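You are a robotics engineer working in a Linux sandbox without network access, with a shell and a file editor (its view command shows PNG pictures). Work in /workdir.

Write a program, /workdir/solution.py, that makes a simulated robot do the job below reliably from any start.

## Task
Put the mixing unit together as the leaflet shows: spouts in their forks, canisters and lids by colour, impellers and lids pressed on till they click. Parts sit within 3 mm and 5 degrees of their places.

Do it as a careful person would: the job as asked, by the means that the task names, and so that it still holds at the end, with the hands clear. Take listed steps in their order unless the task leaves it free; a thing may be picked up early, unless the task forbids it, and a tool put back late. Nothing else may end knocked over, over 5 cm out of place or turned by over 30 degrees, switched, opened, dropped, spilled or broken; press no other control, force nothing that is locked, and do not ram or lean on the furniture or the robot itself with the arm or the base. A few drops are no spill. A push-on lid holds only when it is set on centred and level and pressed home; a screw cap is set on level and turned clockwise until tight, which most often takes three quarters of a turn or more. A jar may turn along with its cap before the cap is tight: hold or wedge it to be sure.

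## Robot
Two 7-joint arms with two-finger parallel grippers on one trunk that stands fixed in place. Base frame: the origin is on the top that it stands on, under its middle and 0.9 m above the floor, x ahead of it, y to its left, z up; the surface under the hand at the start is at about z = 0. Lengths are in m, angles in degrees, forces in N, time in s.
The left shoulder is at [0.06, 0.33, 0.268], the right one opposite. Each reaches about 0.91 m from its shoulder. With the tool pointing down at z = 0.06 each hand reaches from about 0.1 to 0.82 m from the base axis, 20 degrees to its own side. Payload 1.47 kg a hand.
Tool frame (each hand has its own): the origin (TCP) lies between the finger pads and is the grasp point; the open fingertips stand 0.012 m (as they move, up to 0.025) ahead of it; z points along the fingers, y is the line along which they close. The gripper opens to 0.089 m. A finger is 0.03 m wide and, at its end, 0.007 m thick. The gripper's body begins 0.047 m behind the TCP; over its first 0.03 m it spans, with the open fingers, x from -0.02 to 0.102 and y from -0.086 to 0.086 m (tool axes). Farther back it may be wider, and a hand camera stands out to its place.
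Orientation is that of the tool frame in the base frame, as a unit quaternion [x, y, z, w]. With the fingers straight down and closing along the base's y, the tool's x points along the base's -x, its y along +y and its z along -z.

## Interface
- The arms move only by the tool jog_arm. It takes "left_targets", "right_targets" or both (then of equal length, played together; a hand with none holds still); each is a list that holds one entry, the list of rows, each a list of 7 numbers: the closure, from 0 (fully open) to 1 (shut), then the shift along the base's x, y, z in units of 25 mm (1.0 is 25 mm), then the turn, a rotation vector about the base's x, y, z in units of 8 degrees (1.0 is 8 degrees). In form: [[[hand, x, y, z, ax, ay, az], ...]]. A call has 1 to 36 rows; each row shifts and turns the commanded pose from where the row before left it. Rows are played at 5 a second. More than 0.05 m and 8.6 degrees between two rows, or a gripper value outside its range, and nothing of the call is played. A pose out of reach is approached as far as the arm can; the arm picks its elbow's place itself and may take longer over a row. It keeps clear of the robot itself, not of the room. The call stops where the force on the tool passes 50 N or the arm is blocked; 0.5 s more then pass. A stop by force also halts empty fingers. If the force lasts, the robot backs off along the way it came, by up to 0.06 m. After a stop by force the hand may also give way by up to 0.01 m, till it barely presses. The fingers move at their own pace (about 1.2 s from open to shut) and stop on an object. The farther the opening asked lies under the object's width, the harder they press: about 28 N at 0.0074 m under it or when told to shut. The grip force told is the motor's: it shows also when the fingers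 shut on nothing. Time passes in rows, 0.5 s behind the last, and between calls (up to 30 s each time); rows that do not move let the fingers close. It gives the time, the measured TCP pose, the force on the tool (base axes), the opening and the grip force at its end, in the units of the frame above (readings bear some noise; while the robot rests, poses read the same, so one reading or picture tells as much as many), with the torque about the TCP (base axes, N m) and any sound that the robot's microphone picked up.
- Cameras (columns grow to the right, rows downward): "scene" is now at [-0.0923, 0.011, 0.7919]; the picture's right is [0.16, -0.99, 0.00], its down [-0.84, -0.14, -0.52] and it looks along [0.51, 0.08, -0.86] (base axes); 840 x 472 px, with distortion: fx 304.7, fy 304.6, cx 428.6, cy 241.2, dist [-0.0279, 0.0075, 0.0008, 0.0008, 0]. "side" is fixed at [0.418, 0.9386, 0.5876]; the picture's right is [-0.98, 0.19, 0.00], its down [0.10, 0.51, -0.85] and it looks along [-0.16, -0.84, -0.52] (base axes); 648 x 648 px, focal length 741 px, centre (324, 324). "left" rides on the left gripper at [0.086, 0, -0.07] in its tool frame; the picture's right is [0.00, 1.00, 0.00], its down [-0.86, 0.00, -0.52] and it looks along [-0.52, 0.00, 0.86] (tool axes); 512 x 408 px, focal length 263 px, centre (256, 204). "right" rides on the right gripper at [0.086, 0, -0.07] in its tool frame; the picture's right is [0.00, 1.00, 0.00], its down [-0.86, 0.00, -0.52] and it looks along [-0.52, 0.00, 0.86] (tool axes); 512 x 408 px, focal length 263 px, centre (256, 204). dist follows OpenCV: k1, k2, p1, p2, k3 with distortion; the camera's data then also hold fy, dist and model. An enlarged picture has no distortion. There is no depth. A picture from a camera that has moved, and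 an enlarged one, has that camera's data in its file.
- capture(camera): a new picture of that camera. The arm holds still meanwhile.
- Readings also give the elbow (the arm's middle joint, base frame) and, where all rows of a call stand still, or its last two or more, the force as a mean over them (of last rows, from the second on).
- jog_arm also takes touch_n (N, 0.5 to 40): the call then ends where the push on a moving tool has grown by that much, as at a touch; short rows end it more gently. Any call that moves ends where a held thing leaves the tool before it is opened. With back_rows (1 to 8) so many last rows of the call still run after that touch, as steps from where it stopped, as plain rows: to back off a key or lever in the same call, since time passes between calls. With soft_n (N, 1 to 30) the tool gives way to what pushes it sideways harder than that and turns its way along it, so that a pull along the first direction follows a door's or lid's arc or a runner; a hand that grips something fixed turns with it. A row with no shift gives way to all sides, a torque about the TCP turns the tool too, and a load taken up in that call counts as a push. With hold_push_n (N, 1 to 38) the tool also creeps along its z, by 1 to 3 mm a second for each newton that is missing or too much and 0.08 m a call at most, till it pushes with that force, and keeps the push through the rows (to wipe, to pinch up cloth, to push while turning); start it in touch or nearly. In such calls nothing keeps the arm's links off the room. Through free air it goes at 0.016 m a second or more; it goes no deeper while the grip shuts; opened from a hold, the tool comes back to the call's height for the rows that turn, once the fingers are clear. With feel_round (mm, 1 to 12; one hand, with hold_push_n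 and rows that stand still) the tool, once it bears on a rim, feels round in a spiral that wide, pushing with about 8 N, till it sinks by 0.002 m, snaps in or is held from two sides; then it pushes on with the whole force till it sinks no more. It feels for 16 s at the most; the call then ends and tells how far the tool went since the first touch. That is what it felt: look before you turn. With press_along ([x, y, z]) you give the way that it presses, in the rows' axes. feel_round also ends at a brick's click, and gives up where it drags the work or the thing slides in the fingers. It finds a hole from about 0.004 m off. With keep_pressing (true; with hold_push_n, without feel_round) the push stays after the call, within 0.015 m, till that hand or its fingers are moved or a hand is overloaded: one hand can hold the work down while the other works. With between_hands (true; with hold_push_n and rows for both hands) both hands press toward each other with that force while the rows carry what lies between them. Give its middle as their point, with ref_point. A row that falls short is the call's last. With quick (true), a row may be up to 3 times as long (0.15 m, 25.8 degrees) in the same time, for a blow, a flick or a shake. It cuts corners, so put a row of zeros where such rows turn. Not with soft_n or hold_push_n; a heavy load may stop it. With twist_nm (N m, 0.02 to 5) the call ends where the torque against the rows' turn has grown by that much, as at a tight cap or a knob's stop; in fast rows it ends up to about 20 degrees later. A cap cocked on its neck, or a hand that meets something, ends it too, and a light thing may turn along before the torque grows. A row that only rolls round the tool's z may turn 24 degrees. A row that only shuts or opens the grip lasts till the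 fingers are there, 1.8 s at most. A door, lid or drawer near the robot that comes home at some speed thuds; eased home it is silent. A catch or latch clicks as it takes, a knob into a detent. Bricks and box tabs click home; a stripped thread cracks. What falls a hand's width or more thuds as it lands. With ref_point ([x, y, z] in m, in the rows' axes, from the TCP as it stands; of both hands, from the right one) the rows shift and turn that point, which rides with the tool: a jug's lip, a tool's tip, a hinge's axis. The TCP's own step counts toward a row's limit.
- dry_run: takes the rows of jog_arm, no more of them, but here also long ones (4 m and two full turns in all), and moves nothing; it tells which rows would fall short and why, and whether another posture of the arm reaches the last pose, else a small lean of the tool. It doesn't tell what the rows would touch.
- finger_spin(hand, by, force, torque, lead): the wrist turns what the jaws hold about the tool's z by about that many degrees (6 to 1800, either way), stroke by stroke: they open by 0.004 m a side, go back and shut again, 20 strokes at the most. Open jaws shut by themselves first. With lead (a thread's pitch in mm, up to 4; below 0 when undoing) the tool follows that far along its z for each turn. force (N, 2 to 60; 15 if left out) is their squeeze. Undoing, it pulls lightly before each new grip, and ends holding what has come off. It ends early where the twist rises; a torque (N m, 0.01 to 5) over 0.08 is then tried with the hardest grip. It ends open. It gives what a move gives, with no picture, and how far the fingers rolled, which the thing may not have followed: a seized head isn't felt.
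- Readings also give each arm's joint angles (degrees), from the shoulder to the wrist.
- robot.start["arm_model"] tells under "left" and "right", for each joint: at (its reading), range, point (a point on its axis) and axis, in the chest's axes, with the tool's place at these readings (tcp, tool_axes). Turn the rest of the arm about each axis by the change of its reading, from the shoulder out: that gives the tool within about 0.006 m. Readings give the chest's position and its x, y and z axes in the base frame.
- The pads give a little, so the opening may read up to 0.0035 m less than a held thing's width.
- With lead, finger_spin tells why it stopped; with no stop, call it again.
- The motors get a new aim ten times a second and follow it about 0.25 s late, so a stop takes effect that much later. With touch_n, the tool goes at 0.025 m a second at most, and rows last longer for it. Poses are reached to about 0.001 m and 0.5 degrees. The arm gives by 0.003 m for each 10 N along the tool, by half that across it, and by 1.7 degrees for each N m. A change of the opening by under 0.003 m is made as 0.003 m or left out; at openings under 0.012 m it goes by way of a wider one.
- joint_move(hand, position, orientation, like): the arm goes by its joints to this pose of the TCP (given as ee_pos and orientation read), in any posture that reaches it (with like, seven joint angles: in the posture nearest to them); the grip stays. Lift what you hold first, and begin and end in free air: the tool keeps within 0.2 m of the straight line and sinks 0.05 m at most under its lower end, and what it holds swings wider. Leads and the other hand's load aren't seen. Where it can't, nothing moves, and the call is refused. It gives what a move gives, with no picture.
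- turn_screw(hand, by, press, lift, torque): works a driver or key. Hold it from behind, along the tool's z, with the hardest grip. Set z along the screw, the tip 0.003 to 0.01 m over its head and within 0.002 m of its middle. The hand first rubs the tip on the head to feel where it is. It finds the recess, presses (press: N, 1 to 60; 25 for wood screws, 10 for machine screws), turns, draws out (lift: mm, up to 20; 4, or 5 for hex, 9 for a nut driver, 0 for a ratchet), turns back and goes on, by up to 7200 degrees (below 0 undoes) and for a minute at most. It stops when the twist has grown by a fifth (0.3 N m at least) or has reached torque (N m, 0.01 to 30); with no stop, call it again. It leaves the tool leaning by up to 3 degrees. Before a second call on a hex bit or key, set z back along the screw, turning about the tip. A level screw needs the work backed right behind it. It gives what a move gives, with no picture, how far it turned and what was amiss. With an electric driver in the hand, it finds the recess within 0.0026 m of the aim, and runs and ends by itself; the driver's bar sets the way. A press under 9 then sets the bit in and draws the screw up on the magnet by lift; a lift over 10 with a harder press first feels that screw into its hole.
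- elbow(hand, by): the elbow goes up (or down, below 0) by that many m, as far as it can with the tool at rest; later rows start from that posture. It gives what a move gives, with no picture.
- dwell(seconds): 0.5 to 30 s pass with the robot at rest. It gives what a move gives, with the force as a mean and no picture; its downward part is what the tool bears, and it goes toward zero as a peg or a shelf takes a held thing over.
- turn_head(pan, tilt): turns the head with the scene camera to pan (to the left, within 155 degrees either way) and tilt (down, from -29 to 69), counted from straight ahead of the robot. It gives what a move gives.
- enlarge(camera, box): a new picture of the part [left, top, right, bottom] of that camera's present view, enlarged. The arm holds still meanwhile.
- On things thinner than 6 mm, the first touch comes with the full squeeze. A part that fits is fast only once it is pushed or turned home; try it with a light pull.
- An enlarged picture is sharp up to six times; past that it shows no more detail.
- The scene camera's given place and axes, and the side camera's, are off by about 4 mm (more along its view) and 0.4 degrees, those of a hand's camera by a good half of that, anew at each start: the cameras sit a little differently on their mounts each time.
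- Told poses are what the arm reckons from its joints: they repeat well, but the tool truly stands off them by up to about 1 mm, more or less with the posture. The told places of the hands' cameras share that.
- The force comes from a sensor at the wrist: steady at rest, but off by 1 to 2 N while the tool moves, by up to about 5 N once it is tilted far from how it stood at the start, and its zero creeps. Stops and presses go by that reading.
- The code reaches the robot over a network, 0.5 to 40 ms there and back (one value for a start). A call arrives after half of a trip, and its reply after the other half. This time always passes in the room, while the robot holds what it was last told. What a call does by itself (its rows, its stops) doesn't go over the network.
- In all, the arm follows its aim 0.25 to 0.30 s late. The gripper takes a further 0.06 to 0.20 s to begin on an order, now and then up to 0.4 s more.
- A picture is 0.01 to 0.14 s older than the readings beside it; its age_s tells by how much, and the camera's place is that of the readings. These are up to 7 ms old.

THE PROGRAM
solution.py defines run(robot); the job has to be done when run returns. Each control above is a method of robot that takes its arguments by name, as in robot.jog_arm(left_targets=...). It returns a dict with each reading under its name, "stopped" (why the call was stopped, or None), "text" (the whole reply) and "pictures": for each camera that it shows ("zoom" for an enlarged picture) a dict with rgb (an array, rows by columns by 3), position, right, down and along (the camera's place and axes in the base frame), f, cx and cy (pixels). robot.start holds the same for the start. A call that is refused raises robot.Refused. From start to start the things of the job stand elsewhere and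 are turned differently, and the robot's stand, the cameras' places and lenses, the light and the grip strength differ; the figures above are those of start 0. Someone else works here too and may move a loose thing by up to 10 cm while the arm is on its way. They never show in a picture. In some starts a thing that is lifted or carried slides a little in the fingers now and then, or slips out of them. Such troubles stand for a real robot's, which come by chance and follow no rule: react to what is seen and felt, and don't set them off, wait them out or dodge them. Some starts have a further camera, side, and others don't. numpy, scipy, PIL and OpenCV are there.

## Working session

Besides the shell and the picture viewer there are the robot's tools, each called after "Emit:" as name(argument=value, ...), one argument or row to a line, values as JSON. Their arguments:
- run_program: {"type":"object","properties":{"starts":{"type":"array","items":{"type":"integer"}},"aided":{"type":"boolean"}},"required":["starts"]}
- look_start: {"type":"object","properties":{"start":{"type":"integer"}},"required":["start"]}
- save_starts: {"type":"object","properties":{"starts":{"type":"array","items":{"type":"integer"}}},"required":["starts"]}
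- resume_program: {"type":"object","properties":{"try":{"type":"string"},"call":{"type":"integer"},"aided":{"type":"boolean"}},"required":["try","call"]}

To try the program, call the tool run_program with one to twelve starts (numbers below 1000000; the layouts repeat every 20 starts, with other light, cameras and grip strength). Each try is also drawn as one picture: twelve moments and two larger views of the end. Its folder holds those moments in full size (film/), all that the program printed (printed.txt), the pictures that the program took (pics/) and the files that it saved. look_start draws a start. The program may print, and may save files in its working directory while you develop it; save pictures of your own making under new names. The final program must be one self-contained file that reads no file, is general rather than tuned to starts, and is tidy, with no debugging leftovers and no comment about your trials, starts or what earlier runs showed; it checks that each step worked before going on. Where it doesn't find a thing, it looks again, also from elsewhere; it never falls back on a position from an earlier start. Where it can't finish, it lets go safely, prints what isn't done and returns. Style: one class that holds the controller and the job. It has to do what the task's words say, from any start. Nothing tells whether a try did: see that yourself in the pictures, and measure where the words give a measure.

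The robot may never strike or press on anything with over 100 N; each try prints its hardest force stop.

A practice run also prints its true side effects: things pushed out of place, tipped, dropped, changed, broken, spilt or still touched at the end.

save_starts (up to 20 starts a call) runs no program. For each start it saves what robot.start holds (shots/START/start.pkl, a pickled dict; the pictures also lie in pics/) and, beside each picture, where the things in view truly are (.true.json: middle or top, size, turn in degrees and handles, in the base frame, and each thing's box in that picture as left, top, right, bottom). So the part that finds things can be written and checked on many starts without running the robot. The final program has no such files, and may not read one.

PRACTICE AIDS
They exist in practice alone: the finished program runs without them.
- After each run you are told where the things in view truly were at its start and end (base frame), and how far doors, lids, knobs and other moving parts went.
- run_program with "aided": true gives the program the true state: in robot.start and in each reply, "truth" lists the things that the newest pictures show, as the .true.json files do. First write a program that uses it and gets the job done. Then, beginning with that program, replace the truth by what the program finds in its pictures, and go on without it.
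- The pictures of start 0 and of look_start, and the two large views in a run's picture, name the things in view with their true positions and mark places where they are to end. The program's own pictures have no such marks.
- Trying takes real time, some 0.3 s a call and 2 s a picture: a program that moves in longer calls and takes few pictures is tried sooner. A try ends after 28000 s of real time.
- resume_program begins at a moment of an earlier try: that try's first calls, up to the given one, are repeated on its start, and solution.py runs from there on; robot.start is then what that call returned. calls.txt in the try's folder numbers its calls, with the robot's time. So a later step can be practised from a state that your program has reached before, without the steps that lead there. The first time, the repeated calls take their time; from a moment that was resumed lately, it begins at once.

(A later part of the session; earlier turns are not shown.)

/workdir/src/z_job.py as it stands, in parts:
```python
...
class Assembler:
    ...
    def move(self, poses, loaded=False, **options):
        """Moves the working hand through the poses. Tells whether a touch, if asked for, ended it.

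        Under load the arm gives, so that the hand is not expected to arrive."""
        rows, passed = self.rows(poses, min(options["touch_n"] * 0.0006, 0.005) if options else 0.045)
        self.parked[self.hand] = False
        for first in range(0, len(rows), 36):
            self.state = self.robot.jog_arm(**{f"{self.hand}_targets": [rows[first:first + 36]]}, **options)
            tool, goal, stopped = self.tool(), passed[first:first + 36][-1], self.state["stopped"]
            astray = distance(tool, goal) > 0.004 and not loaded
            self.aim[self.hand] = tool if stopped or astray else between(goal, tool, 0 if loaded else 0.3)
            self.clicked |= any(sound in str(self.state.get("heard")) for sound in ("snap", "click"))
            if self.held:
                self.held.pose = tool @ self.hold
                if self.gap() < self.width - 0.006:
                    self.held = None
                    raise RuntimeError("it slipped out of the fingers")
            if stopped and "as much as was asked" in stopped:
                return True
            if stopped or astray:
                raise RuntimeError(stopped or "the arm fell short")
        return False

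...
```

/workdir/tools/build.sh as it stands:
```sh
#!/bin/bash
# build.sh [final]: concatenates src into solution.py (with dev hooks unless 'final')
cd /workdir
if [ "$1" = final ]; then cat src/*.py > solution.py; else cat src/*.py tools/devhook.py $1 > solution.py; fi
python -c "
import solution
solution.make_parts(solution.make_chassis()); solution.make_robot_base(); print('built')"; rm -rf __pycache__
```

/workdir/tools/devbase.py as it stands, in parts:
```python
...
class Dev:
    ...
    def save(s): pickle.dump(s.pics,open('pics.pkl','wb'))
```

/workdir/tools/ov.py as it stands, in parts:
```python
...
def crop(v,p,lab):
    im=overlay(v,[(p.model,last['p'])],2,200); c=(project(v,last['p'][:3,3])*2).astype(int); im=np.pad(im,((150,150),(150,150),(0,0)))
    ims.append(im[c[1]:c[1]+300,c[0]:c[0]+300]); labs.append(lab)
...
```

```bash
cd /workdir; d=$(ls -d runs/*_start153 | tail -1); echo $d; sed 's/jog_arm //; s/_targets//; s/ F \[[^]]*\]//' $d/log.txt | cut -c1-260 | head -40
```

```text
runs/059_start153
  #1 dry {'right hand would fall short': 'row 2 (row 2: the arm would meet the other arm; short by 0.07 m and 0.0 degrees; no clear posture reaches the last pose from here; it does with the tool turned by [1.0, 30.0, 0.0] degrees about the base axes)'}
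  #2 dry {'right hand would fall short': 'row 1 (row 1: the arm would meet the other arm; short by 0.07 m and 0.0 degrees; no clear posture reaches the last pose from here; it does with the tool turned by [1.0, 30.0, 0.0] degrees about the base axes)'}
  #3 dry {'right hand would fall short': 'row 1 (row 1: the arm would meet the other arm; short by 0.07 m and 0.0 degrees; no clear posture reaches the last pose from here; it does with the tool turned by [1.0, 30.0, 0.0] degrees about the base axes)'}
  #4 dry {'right hand would fall short': 'row 1 (row 1: the arm would meet the other arm; short by 0.078 m and 0.0 degrees; another posture of the arm reaches the last pose)'}
  #5 dry {'right hand would fall short': 'row 1 (row 1: the arm would meet the other arm; short by 0.078 m and 0.0 degrees; no clear posture reaches the last pose from here; it does with the tool turned by [1.0, 15.0, 0.0] degrees about the base axes)'}
  #6 dry {'right hand would fall short': 'row 1 (row 1: the arm would meet the other arm; short by 0.078 m and 0.0 degrees; no clear posture reaches the last pose from here; it does with the tool turned by [1.0, 30.0, 0.0] degrees about the base axes)'}
  #7 dry {'right hand would fall short': 'row 1 (row 1: the arm would meet the other arm; short by 0.078 m and 0.0 degrees; no clear posture reaches the last pose from here)'}
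  #8 dry {'right hand would fall short': 'row 1 (row 1: the arm would meet the other arm; short by 0.078 m and 0.0 degrees; no clear posture reaches the last pose from here)'}
  #9 dry {'right hand would fall short': 'row 1 (row 1: the arm would meet the other arm; short by 0.078 m and 0.0 degrees; no clear posture reaches the last pose from here)'}
  #10 dry {'right hand would fall short': 'row 1 (row 1: the arm would meet the other arm; short by 0.078 m and 0.0 degrees; no clear posture reaches the last pose from here; it does with the tool turned by [1.0, 15.0, 0.0] degrees about the base axes)'}
  #11 dry {'right hand would fall short': 'row 1 (row 1: the arm would meet the other arm; short by 0.078 m and 0.0 degrees; another posture of the arm reaches the last pose)'}
  #13 t99.7 right=2 [235.1, 236.9, 173.0] g 0.06 J [79, 27, -8, 91, 4, 63, 162] E 507  
  #15 t100.9 right=3 [235.6, 236.2, 243.7] g 0.06 J [79, 24, -8, 83, 4, 73, 163] E 515  
  #16 t109.3 right=36 [423.9, -551.4, 287.1] g 0.0887 J [20, -15, -46, 118, -11, 73, -18] E 560  
  #17 t111.0 right=6 [249.5, -659.2, 299.0] g 0.0887 J [10, -38, -53, 123, -30, 83, -53] E 518  
  #18 t112.2 left=3 [249.3, 659.1, 300.2] g 0.0887 J [-3, -30, -46, 124, -21, 79, -61] E 540  
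  #19 t113.3 joint_move hand=left position=[0.2493, 0.6591, 0.3002] orientation=[0.985, -0.174, 0.0, 0.0] like=[15, -42, -55, 122, -33, 86, -50] [249.0, 659.4, 300.2] g 0.0887 J [13, -41, -54, 122, -32, 85, -51] E 511  
END mounted 0 sim 113.3 real 15 cpu 1
```

```bash
cd /workdir && tools/build.sh final && awk 'length>120' solution.py | wc -l && rm -rf tmp/src_060 && cp -r src tmp/src_060 && cp solution.py tmp/solution_060.py; cd tools; OMP_NUM_THREADS=1 python t6.py 13 9
```

```text
built
0
13 18r 9r 3r 1r 2l 1l 1r 2r 2r 6l 3l 4r 4l
9 10l 3l 3r 5l 1l 1l 1l 2l 2r 5l 5l 4r 4l
```

Emit:
run_program(
  starts=[168,169,170,171,172,173,174,175,176,180,182,183],
)

```text
start 168: the program ran to its end; ended at 720 s after 407 calls; force stops 0; side effects: none; picture: runs/060_start168/film.png
truly, at the start (base frame, m): mixer chassis middle [0.32, 0.16, 0.063], turned -90.0 degrees; mixer drip pan middle [0.245, 0.41, 0.014], turned -90.0 degrees; blue whipper chamber middle [0.244, -0.009, 0.025], turned -125.0 degrees; white mixer funnel middle [0.355, -0.013, 0.023], turned 105.0 degrees; black steam cover middle [0.43, -0.025, 0.012], turned -90.0 degrees; green tea canister middle [0.381, 0.43, 0.039], turned -90.0 degrees; blue whipper chamber middle [0.254, -0.115, 0.025], turned -90.0 degrees; white mixer funnel middle [0.343, -0.112, 0.023], turned -90.0 degrees; black steam cover middle [0.43, -0.112, 0.012], turned -90.0 degrees; brown coffee canister middle [0.381, 0.343, 0.039], turned -90.0 degrees; red impeller middle [0.239, -0.175, 0.015], turned -45.0 degrees; green canister lid middle [0.41, -0.2, 0.012], turned -90.0 degrees; red impeller middle [0.315, -0.197, 0.015], turned -90.0 degrees; brown canister lid middle [0.405,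 0.517, 0.012], turned -90.0 degrees; yellow draining tray middle [0.33, -0.11, 0.006], turned -90.0 degrees; mixing unit leaflet middle [0.605, -0.13, 0.133], turned -90.0 degrees
truly, at the end (base frame, m): mixer chassis middle [0.32, 0.16, 0.063], turned -90.0 degrees; mixer drip pan middle [0.232, 0.159, 0.018], turned -90.0 degrees; blue whipper chamber middle [0.281, 0.11, 0.061], turned -90.0 degrees; white mixer funnel middle [0.302, 0.11, 0.093], turned -104.0 degrees; black steam cover middle [0.302, 0.111, 0.114], turned 71.0 degrees; green tea canister middle [0.359, 0.21, 0.151], turned -90.0 degrees; blue whipper chamber middle [0.282, 0.21, 0.061], turned -90.0 degrees; white mixer funnel middle [0.303, 0.21, 0.093], turned 89.0 degrees; black steam cover middle [0.303, 0.211, 0.114], turned 60.0 degrees; brown coffee canister middle [0.36, 0.11, 0.151], turned -90.0 degrees; red impeller middle [0.302, 0.11, 0.059], turned 110.0 degrees; green canister lid middle [0.384, 0.21, 0.188], turned 90.0 degrees; red impeller middle [0.302, 0.21, 0.059], turned 89.0 degrees; brown canister lid middle [0.384, 0.11, 0.188], turned 90.0 degrees; chai jug middle [0.3, 0.741, 0.05], turned 90.0 degrees; sugar cube middle [0.293, 0.886, 0.01], turned 90.0 degrees
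tea funnel: it is not where it was

start 169: the program ran to its end; ended at 712 s after 392 calls; force stops 0; side effects: none; picture: runs/060_start169/film.png
truly, at the start (base frame, m): mixer chassis middle [0.372, 0.109, 0.063], turned 178.0 degrees; mixer drip pan middle [0.245, 0.36, 0.014], turned -90.0 degrees; blue whipper chamber middle [0.254, -0.08, 0.025], turned -90.0 degrees; white mixer funnel middle [0.343, -0.075, 0.023], turned -90.0 degrees; black steam cover middle [0.43, -0.075, 0.012], turned -90.0 degrees; green tea canister middle [0.381, 0.38, 0.039], turned -90.0 degrees; blue whipper chamber middle [0.254, -0.165, 0.025], turned -90.0 degrees; white mixer funnel middle [0.343, -0.162, 0.023], turned -90.0 degrees; black steam cover middle [0.427, -0.144, 0.012], turned -91.0 degrees; brown coffee canister middle [0.381, 0.293, 0.039], turned -90.0 degrees; red impeller middle [0.204, -0.255, 0.015], turned 107.0 degrees; green canister lid middle [0.41, -0.25, 0.012], turned -90.0 degrees; red impeller middle [0.253, -0.229, 0.015], turned 179.0 degrees; brown canister lid middle [0.366, 0.465, 0.012], turned -59.0 degrees; yellow draining tray middle [0.33, -0.16, 0.006], turned -90.0 degrees; mixing unit leaflet middle [0.605, -0.18, 0.133], turned -90.0 degrees
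truly, at the end (base frame, m): mixer chassis middle [0.372, 0.109, 0.063], turned 178.0 degrees; mixer drip pan middle [0.376, 0.197, 0.018], turned -2.0 degrees; blue whipper chamber middle [0.424, 0.145, 0.061], turned 178.0 degrees; white mixer funnel middle [0.324, 0.128, 0.093], turned 132.0 degrees; black steam cover middle [0.324, 0.129, 0.114], turned 48.0 degrees; green tea canister middle [0.421, 0.068, 0.151], turned 178.0 degrees; blue whipper chamber middle [0.324, 0.149, 0.061], turned 178.0 degrees; white mixer funnel middle [0.423, 0.124, 0.093], turned -17.0 degrees; black steam cover middle [0.424, 0.124, 0.114], turned -64.0 degrees; brown coffee canister middle [0.321, 0.071, 0.151], turned 178.0 degrees; red impeller middle [0.323, 0.129, 0.059], turned -165.0 degrees; green canister lid middle [0.42, 0.043, 0.188], turned -2.0 degrees; red impeller middle [0.423, 0.125, 0.059], turned -94.0 degrees; brown canister lid middle [0.32, 0.047, 0.188], turned -2.0 degrees; chai jug middle [0.3, 0.691, 0.05], turned 90.0 degrees; sugar cube middle [0.293, 0.836, 0.01], turned 90.0 degrees

start 170: the program ran to its end; ended at 696 s after 397 calls; force stops 0; side effects: none; picture: runs/060_start170/film.png
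truly, at the start (base frame, m): mixer chassis middle [0.27, 0.16, 0.063], turned -90.0 degrees; mixer drip pan middle [0.195, 0.41, 0.014], turned -90.0 degrees; blue whipper chamber middle [0.162, -0.032, 0.025], turned -107.0 degrees; white mixer funnel middle [0.293, -0.025, 0.023], turned -90.0 degrees; black steam cover middle [0.393, -0.007, 0.012], turned 135.0 degrees; green tea canister middle [0.331, 0.43, 0.039], turned -90.0 degrees; blue whipper chamber middle [0.204, -0.115, 0.025], turned -90.0 degrees; white mixer funnel middle [0.293, -0.112, 0.023], turned -90.0 degrees; black steam cover middle [0.399, -0.115, 0.012], turned 74.0 degrees; brown coffee canister middle [0.331, 0.343, 0.039], turned -90.0 degrees; red impeller middle [0.176, -0.183, 0.015], turned -138.0 degrees; green canister lid middle [0.36, -0.2, 0.012], turned -90.0 degrees; red impeller middle [0.25, -0.199, 0.015], turned -99.0 degrees; brown canister lid middle [0.247, 0.525, 0.012], turned -91.0 degrees; mixing unit leaflet middle [0.555, -0.13, 0.133], turned -90.0 degrees; yellow draining tray middle [0.28, -0.11, 0.006], turned -90.0 degrees
truly, at the end (base frame, m): mixer chassis middle [0.27, 0.16, 0.063], turned -90.0 degrees; mixer drip pan middle [0.182, 0.161, 0.018], turned 90.0 degrees; blue whipper chamber middle [0.231, 0.111, 0.061], turned -90.0 degrees; white mixer funnel middle [0.252, 0.11, 0.093], turned 90.0 degrees; black steam cover middle [0.253, 0.11, 0.114], turned -88.0 degrees; green tea canister middle [0.309, 0.211, 0.151], turned -90.0 degrees; blue whipper chamber middle [0.231, 0.211, 0.061], turned -90.0 degrees; white mixer funnel middle [0.251, 0.21, 0.093], turned 85.0 degrees; black steam cover middle [0.252, 0.211, 0.114], turned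 -116.0 degrees; brown coffee canister middle [0.31, 0.11, 0.151], turned -90.0 degrees; red impeller middle [0.252, 0.11, 0.059], turned 42.0 degrees; green canister lid middle [0.334, 0.211, 0.188], turned 90.0 degrees; red impeller middle [0.252, 0.21, 0.059], turned 81.0 degrees; brown canister lid middle [0.334, 0.11, 0.188], turned 90.0 degrees; chai jug middle [0.25, 0.741, 0.05], turned 90.0 degrees; chai glass middle [0.477, 0.676, 0.048], turned 90.0 degrees

start 171: the program ran to its end; ended at 700 s after 431 calls; force stops 0; side effects: none; picture: runs/060_start171/film.png
truly, at the start (base frame, m): mixer chassis middle [0.32, 0.06, 0.063], turned -90.0 degrees; mixer drip pan middle [0.245, 0.31, 0.014], turned -90.0 degrees; blue whipper chamber middle [0.217, -0.127, 0.025], turned 9.0 degrees; white mixer funnel middle [0.343, -0.125, 0.023], turned -90.0 degrees; black steam cover middle [0.43, -0.125, 0.012], turned -90.0 degrees; green tea canister middle [0.381, 0.33, 0.039], turned -90.0 degrees; blue whipper chamber middle [0.254, -0.215, 0.025], turned -90.0 degrees; white mixer funnel middle [0.343, -0.212, 0.023], turned -90.0 degrees; black steam cover middle [0.43, -0.212, 0.012], turned -90.0 degrees; brown coffee canister middle [0.381, 0.243, 0.039], turned -90.0 degrees; red impeller middle [0.23, -0.289, 0.015], turned 54.0 degrees; green canister lid middle [0.41, -0.3, 0.012], turned -90.0 degrees; red impeller middle [0.299, -0.284, 0.015], turned -152.0 degrees; brown canister lid middle [0.405, 0.417, 0.012], turned -90.0 degrees; mixing unit leaflet middle [0.605, -0.23, 0.133], turned -90.0 degrees; yellow draining tray middle [0.33, -0.21, 0.006], turned -90.0 degrees
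truly, at the end (base frame, m): mixer chassis middle [0.32, 0.06, 0.063], turned -90.0 degrees; mixer drip pan middle [0.232, 0.061, 0.018], turned 90.0 degrees; blue whipper chamber middle [0.281, 0.011, 0.061], turned -90.0 degrees; white mixer funnel middle [0.302, 0.11, 0.093], turned 70.0 degrees; black steam cover middle [0.302, 0.01, 0.114], turned 71.0 degrees; green tea canister middle [0.359, 0.11, 0.151], turned -90.0 degrees; blue whipper chamber middle [0.281, 0.111, 0.061], turned -90.0 degrees; white mixer funnel middle [0.301, 0.01, 0.093], turned 20.0 degrees; black steam cover middle [0.302, 0.111, 0.114], turned 73.0 degrees; brown coffee canister middle [0.359, 0.01, 0.151], turned -90.0 degrees; red impeller middle [0.302, 0.01, 0.059], turned -136.0 degrees; green canister lid middle [0.384, 0.11, 0.188], turned 91.0 degrees; red impeller middle [0.302, 0.11, 0.059], turned 27.0 degrees; brown canister lid middle [0.384, 0.01, 0.188], turned 90.0 degrees; chai jug middle [0.3, 0.641, 0.05], turned 90.0 degrees; sugar cube middle [0.293, 0.786, 0.01], turned 90.0 degrees
coffee canister: it does not go onto its seat

start 172: the program ran to its end; ended at 658 s after 384 calls; force stops 0; side effects: none; picture: runs/060_start172/film.png
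truly, at the start (base frame, m): mixer chassis middle [0.27, 0.11, 0.063], turned -90.0 degrees; mixer drip pan middle [0.195, 0.36, 0.014], turned -90.0 degrees; blue whipper chamber middle [0.198, -0.063, 0.025], turned -176.0 degrees; white mixer funnel middle [0.293, -0.075, 0.023], turned -90.0 degrees; black steam cover middle [0.38, -0.075, 0.012], turned -90.0 degrees; green tea canister middle [0.331, 0.38, 0.039], turned -90.0 degrees; blue whipper chamber middle [0.204, -0.165, 0.025], turned -90.0 degrees; white mixer funnel middle [0.293, -0.162, 0.023], turned -90.0 degrees; black steam cover middle [0.38, -0.162, 0.012], turned -90.0 degrees; brown coffee canister middle [0.331, 0.293, 0.039], turned -90.0 degrees; red impeller middle [0.216, -0.272, 0.015], turned -19.0 degrees; green canister lid middle [0.346, -0.246, 0.012], turned 117.0 degrees; red impeller middle [0.265, -0.247, 0.015], turned -90.0 degrees; brown canister lid middle [0.339, 0.484, 0.012], turned -96.0 degrees; mixing unit leaflet middle [0.555, -0.18, 0.133], turned -90.0 degrees; yellow draining tray middle [0.28, -0.16, 0.006], turned -90.0 degrees
truly, at the end (base frame, m): mixer chassis middle [0.27, 0.11, 0.063], turned -90.0 degrees; mixer drip pan middle [0.182, 0.111, 0.018], turned 90.0 degrees; blue whipper chamber middle [0.232, 0.06, 0.061], turned -90.0 degrees; white mixer funnel middle [0.253, 0.061, 0.093], turned -30.0 degrees; black steam cover middle [0.253, 0.061, 0.114], turned 91.0 degrees; green tea canister middle [0.31, 0.16, 0.151], turned -90.0 degrees; blue whipper chamber middle [0.231, 0.16, 0.061], turned -90.0 degrees; white mixer funnel middle [0.252, 0.161, 0.093], turned 70.0 degrees; black steam cover middle [0.251, 0.16, 0.114], turned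 20.0 degrees; brown coffee canister middle [0.309, 0.06, 0.151], turned -90.0 degrees; red impeller middle [0.252, 0.06, 0.059], turned 142.0 degrees; green canister lid middle [0.334, 0.16, 0.188], turned -90.0 degrees; red impeller middle [0.252, 0.16, 0.059], turned 90.0 degrees; brown canister lid middle [0.334, 0.06, 0.188], turned 90.0 degrees; chai jug middle [0.25, 0.691, 0.05], turned 90.0 degrees; sugar cube middle [0.243, 0.836, 0.01], turned 90.0 degrees
truly, parts that move: top right island drawer slides from 0 (shut) to 360 (open) mm: 0 at the start, 0 to 0 on the way, 0 at the end

start 173: the program ran to its end; ended at 660 s after 391 calls; force stops 0; side effects: none; picture: runs/060_start173/film.png
truly, at the start (base frame, m): mixer chassis middle [0.27, 0.06, 0.063], turned -90.0 degrees; mixer drip pan middle [0.166, 0.308, 0.014], turned 87.0 degrees; blue whipper chamber middle [0.176, -0.107, 0.025], turned -114.0 degrees; white mixer funnel middle [0.293, -0.125, 0.023], turned -90.0 degrees; black steam cover middle [0.38, -0.125, 0.012], turned -90.0 degrees; green tea canister middle [0.331, 0.33, 0.039], turned -90.0 degrees; blue whipper chamber middle [0.204, -0.215, 0.025], turned -90.0 degrees; white mixer funnel middle [0.293, -0.212, 0.023], turned -90.0 degrees; black steam cover middle [0.38, -0.212, 0.012], turned -90.0 degrees; brown coffee canister middle [0.331, 0.243, 0.039], turned -90.0 degrees; red impeller middle [0.152, -0.297, 0.015], turned -61.0 degrees; green canister lid middle [0.36, -0.3, 0.012], turned -90.0 degrees; red impeller middle [0.24, -0.292, 0.015], turned 165.0 degrees; brown canister lid middle [0.277, 0.417, 0.012], turned -51.0 degrees; samosa middle [0.52, 0.115, 0.032],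 turned 90.0 degrees; snack plate middle [0.55, 0.115, 0.011], turned -180.0 degrees
truly, at the end (base frame, m): mixer chassis middle [0.27, 0.06, 0.063], turned -90.0 degrees; mixer drip pan middle [0.182, 0.06, 0.018], turned 90.0 degrees; blue whipper chamber middle [0.231, 0.011, 0.061], turned -90.0 degrees; white mixer funnel middle [0.252, 0.011, 0.093], turned -30.0 degrees; black steam cover middle [0.252, 0.111, 0.114], turned 73.0 degrees; green tea canister middle [0.31, 0.11, 0.151], turned -90.0 degrees; blue whipper chamber middle [0.232, 0.111, 0.061], turned -90.0 degrees; white mixer funnel middle [0.252, 0.111, 0.093], turned 20.0 degrees; black steam cover middle [0.251, 0.011, 0.114], turned 90.0 degrees; brown coffee canister middle [0.309, 0.01, 0.151], turned -90.0 degrees; red impeller middle [0.252, 0.01, 0.059], turned 49.0 degrees; green canister lid middle [0.334, 0.11, 0.188], turned 89.0 degrees; red impeller middle [0.252, 0.11, 0.059], turned -55.0 degrees; brown canister lid middle [0.333, 0.01, 0.188], turned 90.0 degrees; chai jug middle [0.25, 0.641, 0.05], turned 90.0 degrees; sugar cube middle [0.243, 0.786, 0.01], turned 90.0 degrees

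start 174: the program ran to its end; ended at 639 s after 383 calls; force stops 0; side effects: none; picture: runs/060_start174/film.png
truly, at the start (base frame, m): mixer chassis middle [0.32, 0.06, 0.063], turned -90.0 degrees; mixer drip pan middle [0.245, 0.31, 0.014], turned -90.0 degrees; blue whipper chamber middle [0.208, -0.111, 0.025], turned -137.0 degrees; white mixer funnel middle [0.353, -0.121, 0.023], turned 81.0 degrees; black steam cover middle [0.439, -0.108, 0.012], turned -173.0 degrees; green tea canister middle [0.381, 0.33, 0.039], turned -90.0 degrees; blue whipper chamber middle [0.208, -0.223, 0.025], turned -174.0 degrees; white mixer funnel middle [0.343, -0.212, 0.023], turned -90.0 degrees; black steam cover middle [0.43, -0.212, 0.012], turned -90.0 degrees; brown coffee canister middle [0.366, 0.229, 0.039], turned -87.0 degrees; red impeller middle [0.221, -0.313, 0.015], turned 84.0 degrees; green canister lid middle [0.41, -0.3, 0.012], turned -90.0 degrees; red impeller middle [0.315, -0.297, 0.015], turned -90.0 degrees; brown canister lid middle [0.405, 0.417, 0.012], turned -90.0 degrees; yellow draining tray middle [0.33, -0.21, 0.006], turned -90.0 degrees; mixing unit leaflet middle [0.605, -0.23, 0.133], turned -90.0 degrees
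truly, at the end (base frame, m): mixer chassis middle [0.32, 0.06, 0.063], turned -90.0 degrees; mixer drip pan middle [0.233, 0.06, 0.018], turned 90.0 degrees; blue whipper chamber middle [0.281, 0.111, 0.061], turned -90.0 degrees; white mixer funnel middle [0.303, 0.01, 0.093], turned -128.0 degrees; black steam cover middle [0.302, 0.111, 0.114], turned -43.0 degrees; green tea canister middle [0.36, 0.111, 0.151], turned -90.0 degrees; blue whipper chamber middle [0.282, 0.011, 0.061], turned -90.0 degrees; white mixer funnel middle [0.303, 0.111, 0.093], turned 90.0 degrees; black steam cover middle [0.303, 0.01, 0.114], turned 90.0 degrees; brown coffee canister middle [0.36, 0.009, 0.151], turned -90.0 degrees; red impeller middle [0.302, 0.01, 0.059], turned -107.0 degrees; green canister lid middle [0.384, 0.111, 0.188], turned 90.0 degrees; red impeller middle [0.302, 0.11, 0.059], turned 90.0 degrees; brown canister lid middle [0.384, 0.009, 0.188], turned 90.0 degrees; chai jug middle [0.3, 0.641, 0.05], turned 90.0 degrees; sugar cube middle [0.293, 0.786, 0.01], turned 90.0 degrees

start 175: the program ran to its end; ended at 774 s after 425 calls; force stops 0; side effects: none; picture: runs/060_start175/film.png
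truly, at the start (base frame, m): mixer chassis middle [0.32, 0.06, 0.063], turned -90.0 degrees; mixer drip pan middle [0.245, 0.31, 0.014], turned -90.0 degrees; blue whipper chamber middle [0.254, -0.13, 0.025], turned -90.0 degrees; white mixer funnel middle [0.343, -0.125, 0.023], turned -90.0 degrees; black steam cover middle [0.43, -0.125, 0.012], turned -90.0 degrees; green tea canister middle [0.381, 0.33, 0.039], turned -90.0 degrees; blue whipper chamber middle [0.254, -0.215, 0.025], turned -90.0 degrees; white mixer funnel middle [0.347, -0.219, 0.023], turned 106.0 degrees; black steam cover middle [0.43, -0.212, 0.012], turned -90.0 degrees; brown coffee canister middle [0.379, 0.24, 0.039], turned 69.0 degrees; red impeller middle [0.258, -0.318, 0.015], turned -79.0 degrees; green canister lid middle [0.41, -0.3, 0.012], turned -90.0 degrees; red impeller middle [0.315, -0.297, 0.015], turned -90.0 degrees; brown canister lid middle [0.405, 0.417, 0.012], turned -90.0 degrees; mixing unit leaflet middle [0.605, -0.23, 0.133], turned -90.0 degrees; yellow draining tray middle [0.33, -0.21, 0.006], turned -90.0 degrees
truly, at the end (base frame, m): mixer chassis middle [0.32, 0.06, 0.063], turned -90.0 degrees; mixer drip pan middle [0.232, 0.061, 0.018], turned 90.0 degrees; blue whipper chamber middle [0.282, 0.011, 0.061], turned -90.0 degrees; white mixer funnel middle [0.302, 0.011, 0.093], turned 70.0 degrees; black steam cover middle [0.303, 0.111, 0.114], turned 71.0 degrees; green tea canister middle [0.359, 0.11, 0.151], turned -90.0 degrees; blue whipper chamber middle [0.282, 0.111, 0.061], turned -90.0 degrees; white mixer funnel middle [0.303, 0.111, 0.093], turned -74.0 degrees; black steam cover middle [0.302, 0.011, 0.114], turned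 90.0 degrees; brown coffee canister middle [0.36, 0.01, 0.151], turned -90.0 degrees; red impeller middle [0.302, 0.01, 0.059], turned 41.0 degrees; green canister lid middle [0.383, 0.11, 0.188], turned 90.0 degrees; red impeller middle [0.302, 0.11, 0.059], turned -167.0 degrees; brown canister lid middle [0.385, 0.01, 0.188], turned 90.0 degrees; chai jug middle [0.3, 0.641, 0.05], turned 90.0 degrees; sugar cube middle [0.293, 0.786, 0.01], turned 90.0 degrees
tea impeller: the fingers did not close on it

start 176: the program ran to its end; ended at 712 s after 393 calls; force stops 0; side effects: none; picture: runs/060_start176/film.png
truly, at the start (base frame, m): mixer chassis middle [0.27, 0.16, 0.063], turned -90.0 degrees; mixer drip pan middle [0.184, 0.432, 0.014], turned -90.0 degrees; blue whipper chamber middle [0.204, -0.03, 0.025], turned -90.0 degrees; white mixer funnel middle [0.293, -0.025, 0.023], turned -90.0 degrees; black steam cover middle [0.38, -0.025, 0.012], turned -90.0 degrees; green tea canister middle [0.33, 0.43, 0.039], turned -90.0 degrees; blue whipper chamber middle [0.204, -0.115, 0.025], turned -90.0 degrees; white mixer funnel middle [0.293, -0.112, 0.023], turned -90.0 degrees; black steam cover middle [0.38, -0.112, 0.012], turned -90.0 degrees; brown coffee canister middle [0.331, 0.343, 0.039], turned -90.0 degrees; red impeller middle [0.19, -0.197, 0.015], turned -90.0 degrees; green canister lid middle [0.36, -0.2, 0.012], turned -90.0 degrees; red impeller middle [0.265, -0.197, 0.015], turned -90.0 degrees; brown canister lid middle [0.355, 0.517, 0.012], turned -90.0 degrees; mixing unit leaflet middle [0.555, -0.13, 0.133], turned -90.0 degrees; samosa middle [0.52, 0.215, 0.032], turned 90.0 degrees
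truly, at the end (base frame, m): mixer chassis middle [0.27, 0.16, 0.063], turned -90.0 degrees; mixer drip pan middle [0.182, 0.161, 0.018], turned 90.0 degrees; blue whipper chamber middle [0.232, 0.21, 0.061], turned -90.0 degrees; white mixer funnel middle [0.252, 0.21, 0.093], turned 81.0 degrees; black steam cover middle [0.251, 0.11, 0.114], turned 80.0 degrees; green tea canister middle [0.309, 0.211, 0.151], turned -90.0 degrees; blue whipper chamber middle [0.231, 0.11, 0.061], turned -90.0 degrees; white mixer funnel middle [0.251, 0.11, 0.093], turned 90.0 degrees; black steam cover middle [0.252, 0.21, 0.114], turned 80.0 degrees; brown coffee canister middle [0.309, 0.11, 0.151], turned -90.0 degrees; red impeller middle [0.252, 0.11, 0.059], turned 90.0 degrees; green canister lid middle [0.333, 0.211, 0.188], turned 90.0 degrees; red impeller middle [0.252, 0.21, 0.059], turned 87.0 degrees; brown canister lid middle [0.334, 0.11, 0.188], turned 90.0 degrees; chai jug middle [0.25, 0.741, 0.05], turned 90.0 degrees; chai glass middle [0.476, 0.676, 0.048], turned 90.0 degrees

start 180: the program ran to its end; ended at 646 s after 397 calls; force stops 0; side effects: none; picture: runs/060_start180/film.png
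truly, at the start (base frame, m): mixer chassis middle [0.222, 0.113, 0.063], turned 101.0 degrees; mixer drip pan middle [0.195, 0.36, 0.014], turned -90.0 degrees; blue whipper chamber middle [0.204, -0.08, 0.025], turned -90.0 degrees; white mixer funnel middle [0.293, -0.075, 0.023], turned -90.0 degrees; black steam cover middle [0.38, -0.075, 0.012], turned -90.0 degrees; green tea canister middle [0.306, 0.367, 0.039], turned 83.0 degrees; blue whipper chamber middle [0.204, -0.165, 0.025], turned -90.0 degrees; white mixer funnel middle [0.293, -0.162, 0.023], turned -90.0 degrees; black steam cover middle [0.38, -0.162, 0.012], turned -90.0 degrees; brown coffee canister middle [0.331, 0.293, 0.039], turned -90.0 degrees; red impeller middle [0.212, -0.255, 0.015], turned -45.0 degrees; green canister lid middle [0.36, -0.25, 0.012], turned -90.0 degrees; red impeller middle [0.265, -0.247, 0.015], turned -90.0 degrees; brown canister lid middle [0.317, 0.456, 0.012], turned 77.0 degrees; samosa middle [0.52, 0.165, 0.032], turned 90.0 degrees; samosa middle [0.58, 0.165, 0.032], turned -90.0 degrees
truly, at the end (base frame, m): mixer chassis middle [0.222, 0.112, 0.063], turned 100.0 degrees; mixer drip pan middle [0.308, 0.127, 0.018], turned -80.0 degrees; blue whipper chamber middle [0.251, 0.168, 0.061], turned 101.0 degrees; white mixer funnel middle [0.23, 0.166, 0.093], turned -78.0 degrees; black steam cover middle [0.23, 0.165, 0.114], turned -79.0 degrees; green tea canister middle [0.192, 0.056, 0.151], turned 100.0 degrees; blue whipper chamber middle [0.27, 0.069, 0.061], turned 100.0 degrees; white mixer funnel middle [0.249, 0.066, 0.093], turned -150.0 degrees; black steam cover middle [0.249, 0.066, 0.114], turned -99.0 degrees; brown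 coffee canister middle [0.175, 0.154, 0.151], turned 100.0 degrees; red impeller middle [0.248, 0.066, 0.059], turned -67.0 degrees; green canister lid middle [0.168, 0.051, 0.188], turned -80.0 degrees; red impeller middle [0.231, 0.165, 0.059], turned 10.0 degrees; brown canister lid middle [0.151, 0.15, 0.188], turned 100.0 degrees; chai jug middle [0.25, 0.691, 0.05], turned 90.0 degrees; sugar cube middle [0.243, 0.836, 0.01], turned 90.0 degrees

start 182: the program ran to its end; ended at 703 s after 402 calls; force stops 0; side effects: none; picture: runs/060_start182/film.png
truly, at the start (base frame, m): mixer chassis middle [0.271, 0.038, 0.063], turned -91.0 degrees; mixer drip pan middle [0.26, 0.402, 0.014], turned 180.0 degrees; blue whipper chamber middle [0.254, -0.13, 0.025], turned -90.0 degrees; white mixer funnel middle [0.343, -0.125, 0.023], turned -90.0 degrees; black steam cover middle [0.43, -0.125, 0.012], turned -90.0 degrees; green tea canister middle [0.312, 0.329, 0.039], turned 88.0 degrees; blue whipper chamber middle [0.211, -0.207, 0.025], turned -94.0 degrees; white mixer funnel middle [0.343, -0.212, 0.023], turned -90.0 degrees; black steam cover middle [0.443, -0.216, 0.012], turned 147.0 degrees; brown coffee canister middle [0.381, 0.243, 0.039], turned -90.0 degrees; red impeller middle [0.261, -0.309, 0.015], turned 134.0 degrees; green canister lid middle [0.41, -0.3, 0.012], turned -90.0 degrees; red impeller middle [0.331, -0.282, 0.015], turned -26.0 degrees; brown canister lid middle [0.405, 0.417, 0.012], turned -90.0 degrees; mixing unit leaflet middle [0.605, -0.23, 0.133], turned -90.0 degrees; yellow draining tray middle [0.33, -0.21, 0.006], turned -90.0 degrees
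truly, at the end (base frame, m): mixer chassis middle [0.271, 0.038, 0.063], turned -91.0 degrees; mixer drip pan middle [0.183, 0.038, 0.018], turned 89.0 degrees; blue whipper chamber middle [0.233, 0.089, 0.061], turned -91.0 degrees; white mixer funnel middle [0.254, -0.011, 0.093], turned 139.0 degrees; black steam cover middle [0.254, 0.088, 0.114], turned 89.0 degrees; green tea canister middle [0.312, 0.087, 0.151], turned -90.0 degrees; blue whipper chamber middle [0.232, -0.011, 0.061], turned -91.0 degrees; white mixer funnel middle [0.254, 0.088, 0.093], turned 19.0 degrees; black steam cover middle [0.253, -0.011, 0.114], turned -63.0 degrees; brown coffee canister middle [0.31, -0.013, 0.151], turned -91.0 degrees; red impeller middle [0.254, 0.088, 0.059], turned 63.0 degrees; green canister lid middle [0.336, 0.087, 0.188], turned 89.0 degrees; red impeller middle [0.252, -0.012, 0.059], turned 153.0 degrees; brown canister lid middle [0.335, -0.013, 0.188], turned 89.0 degrees; chai jug middle [0.3, 0.641, 0.05], turned 90.0 degrees; sugar cube middle [0.293, 0.786, 0.01], turned 90.0 degrees
pan: something is in the fingers' way

start 183: the program ran to its end; ended at 702 s after 401 calls; force stops 0; side effects: none; picture: runs/060_start183/film.png
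truly, at the start (base frame, m): mixer chassis middle [0.32, 0.21, 0.063], turned -90.0 degrees; mixer drip pan middle [0.258, 0.562, 0.014], turned -180.0 degrees; blue whipper chamber middle [0.254, 0.02, 0.025], turned -90.0 degrees; white mixer funnel middle [0.363, 0.041, 0.023], turned -50.0 degrees; black steam cover middle [0.452, 0.019, 0.013], turned -39.0 degrees; green tea canister middle [0.38, 0.48, 0.039], turned -90.0 degrees; blue whipper chamber middle [0.254, -0.065, 0.025], turned -90.0 degrees; white mixer funnel middle [0.343, -0.062, 0.023], turned -90.0 degrees; black steam cover middle [0.43, -0.062, 0.012], turned -90.0 degrees; brown coffee canister middle [0.38, 0.393, 0.039], turned -90.0 degrees; red impeller middle [0.207, -0.164, 0.015], turned -89.0 degrees; green canister lid middle [0.41, -0.15, 0.012], turned -90.0 degrees; red impeller middle [0.316, -0.131, 0.015], turned -130.0 degrees; brown canister lid middle [0.412, 0.578, 0.012], turned 100.0 degrees; mixing unit leaflet middle [0.605, -0.08, 0.133], turned -90.0 degrees; yellow draining tray middle [0.33, -0.06, 0.006], turned -90.0 degrees
truly, at the end (base frame, m): mixer chassis middle [0.32, 0.21, 0.063], turned -90.0 degrees; mixer drip pan middle [0.233, 0.21, 0.018], turned 90.0 degrees; blue whipper chamber middle [0.281, 0.16, 0.061], turned -91.0 degrees; white mixer funnel middle [0.302, 0.16, 0.093], turned -81.0 degrees; black steam cover middle [0.302, 0.16, 0.114], turned 150.0 degrees; green tea canister middle [0.36, 0.26, 0.151], turned -90.0 degrees; blue whipper chamber middle [0.281, 0.26, 0.061], turned -90.0 degrees; white mixer funnel middle [0.302, 0.26, 0.093], turned 100.0 degrees; black steam cover middle [0.302, 0.26, 0.114], turned 80.0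 degrees; brown coffee canister middle [0.36, 0.16, 0.151], turned -90.0 degrees; red impeller middle [0.302, 0.16, 0.059], turned 110.0 degrees; green canister lid middle [0.384, 0.26, 0.188], turned 90.0 degrees; red impeller middle [0.302, 0.26, 0.059], turned 71.0 degrees; brown canister lid middle [0.385, 0.16, 0.188], turned -90.0 degrees; chai jug middle [0.3, 0.791, 0.05], turned 90.0 degrees; yellow canister tray middle [0.33, 0.481, 0.006], turned -90.0 degrees
```

```bash
cd /workdir; cmp solution.py tmp/solution_060.py && cmp solution.py runs/060_start183/solution.py && echo same; grep -c "^class " solution.py; grep -n -i "open(\|pickle\|truth\|debug\|todo\|trial\|imread\|imwrite\|start [0-9]\|earlier run" solution.py; grep -n "print(\|^import\|^from" solution.py; grep -n "  # " solution.py; head -22 solution.py; python - <<'E'
import ast,re
src=open('/workdir/solution.py').read()
names=[n.name for n in ast.walk(ast.parse(src)) if isinstance(n,ast.FunctionDef)]
print('unused:',[n for n in names if len(re.findall(r'\b'+n+r'\b',src))<2])
from PIL import Image
ims=[Image.open(f'/workdir/runs/060_start{s}/film.png') for s in (171,180)]
out=Image.new('RGB',(1280,800))
for i,im in enumerate(ims): out.paste(im.crop((0,im.height-400,1280,im.height)),(0,400*i))
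out.save('/workdir/tmp/m.png')
E
```

```text
same
1
9:import itertools
10:from contextlib import suppress
11:from types import SimpleNamespace
13:import cv2
14:import numpy as np
15:from scipy.ndimage import gaussian_filter, label
16:from scipy.optimize import least_squares
17:from scipy.spatial.transform import Rotation
1820:                print(f"{part.name if part else 'survey'}: {setback}")
1844:            print("Not mounted:", ", ".join(part.name for part in self.parts if not part.mounted))
1848:            print(f"The hand is not clear: {setback}")
158:BETWEEN_CANISTERS = (-0.064, 0, 0.145)  # in metres; a nook on the chassis that few views show
531:COLOURS = {  # hue in degrees, saturation in per cent, value
542:NEUTRAL = np.array([1.04, 1, 0.96])  # how grey looks in the slightly warm light that these bands are for
543:BLACK_LEVEL = (68, 80)  # and how bright the chassis's black deck looks in it
1050:    # ---------------------------------------------------------------------------------- readings
1090:    # ------------------------------------------------------------------------------------ moving
1231:    # ----------------------------------------------------------------------------------- looking
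1311:                radius = 0.05  # Its long sides still match when it has been pushed far along them.
1459:    # ---------------------------------------------------------------------------------- planning
1541:    # ------------------------------------------------------------------------------------ taking
1660:        if abs(grip[2, 1]) > 0.7:  # A finger is under its foot, so it must nearly balance on its edge.
1690:    # ---------------------------------------------------------------------------------- mounting
1733:        spare = 0.003 * (part.kind == "pan")  # Beside the pan, a finger would land squarely on the deck.
1795:    # ------------------------------------------------------------------------------ the whole job
"""Assembles the drinks machine's mixing unit in the order that its leaflet shows.

Things are found by fitting 3D models of them to the edges in camera pictures. Each part is taken
with a grip that clears its neighbours, measured again in the hand, brought over its seat with the
hand's camera, set down by touch, and checked before the next one is fetched.

Poses are 4x4 matrices in metres. A model's origin is the middle of its foot; +x is its front.
"""
import itertools
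from contextlib import suppress
from types import SimpleNamespace

import cv2
import numpy as np
from scipy.ndimage import gaussian_filter, label
from scipy.optimize import least_squares
from scipy.spatial.transform import Rotation


# ---------------------------------------------------------------------------------------- poses

def shift(x=0.0, y=0.0, z=0.0):
unused: ['__init__']
```

View /workdir/tmp/m.png

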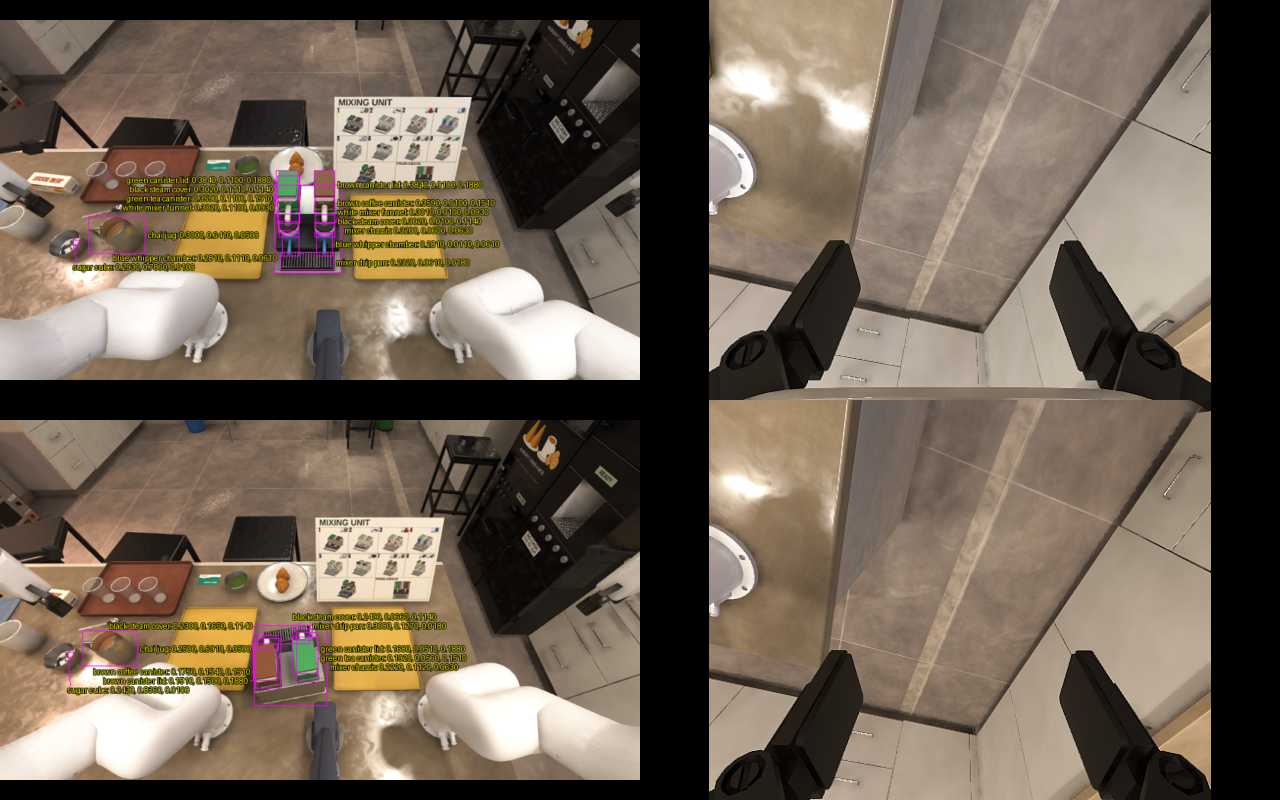

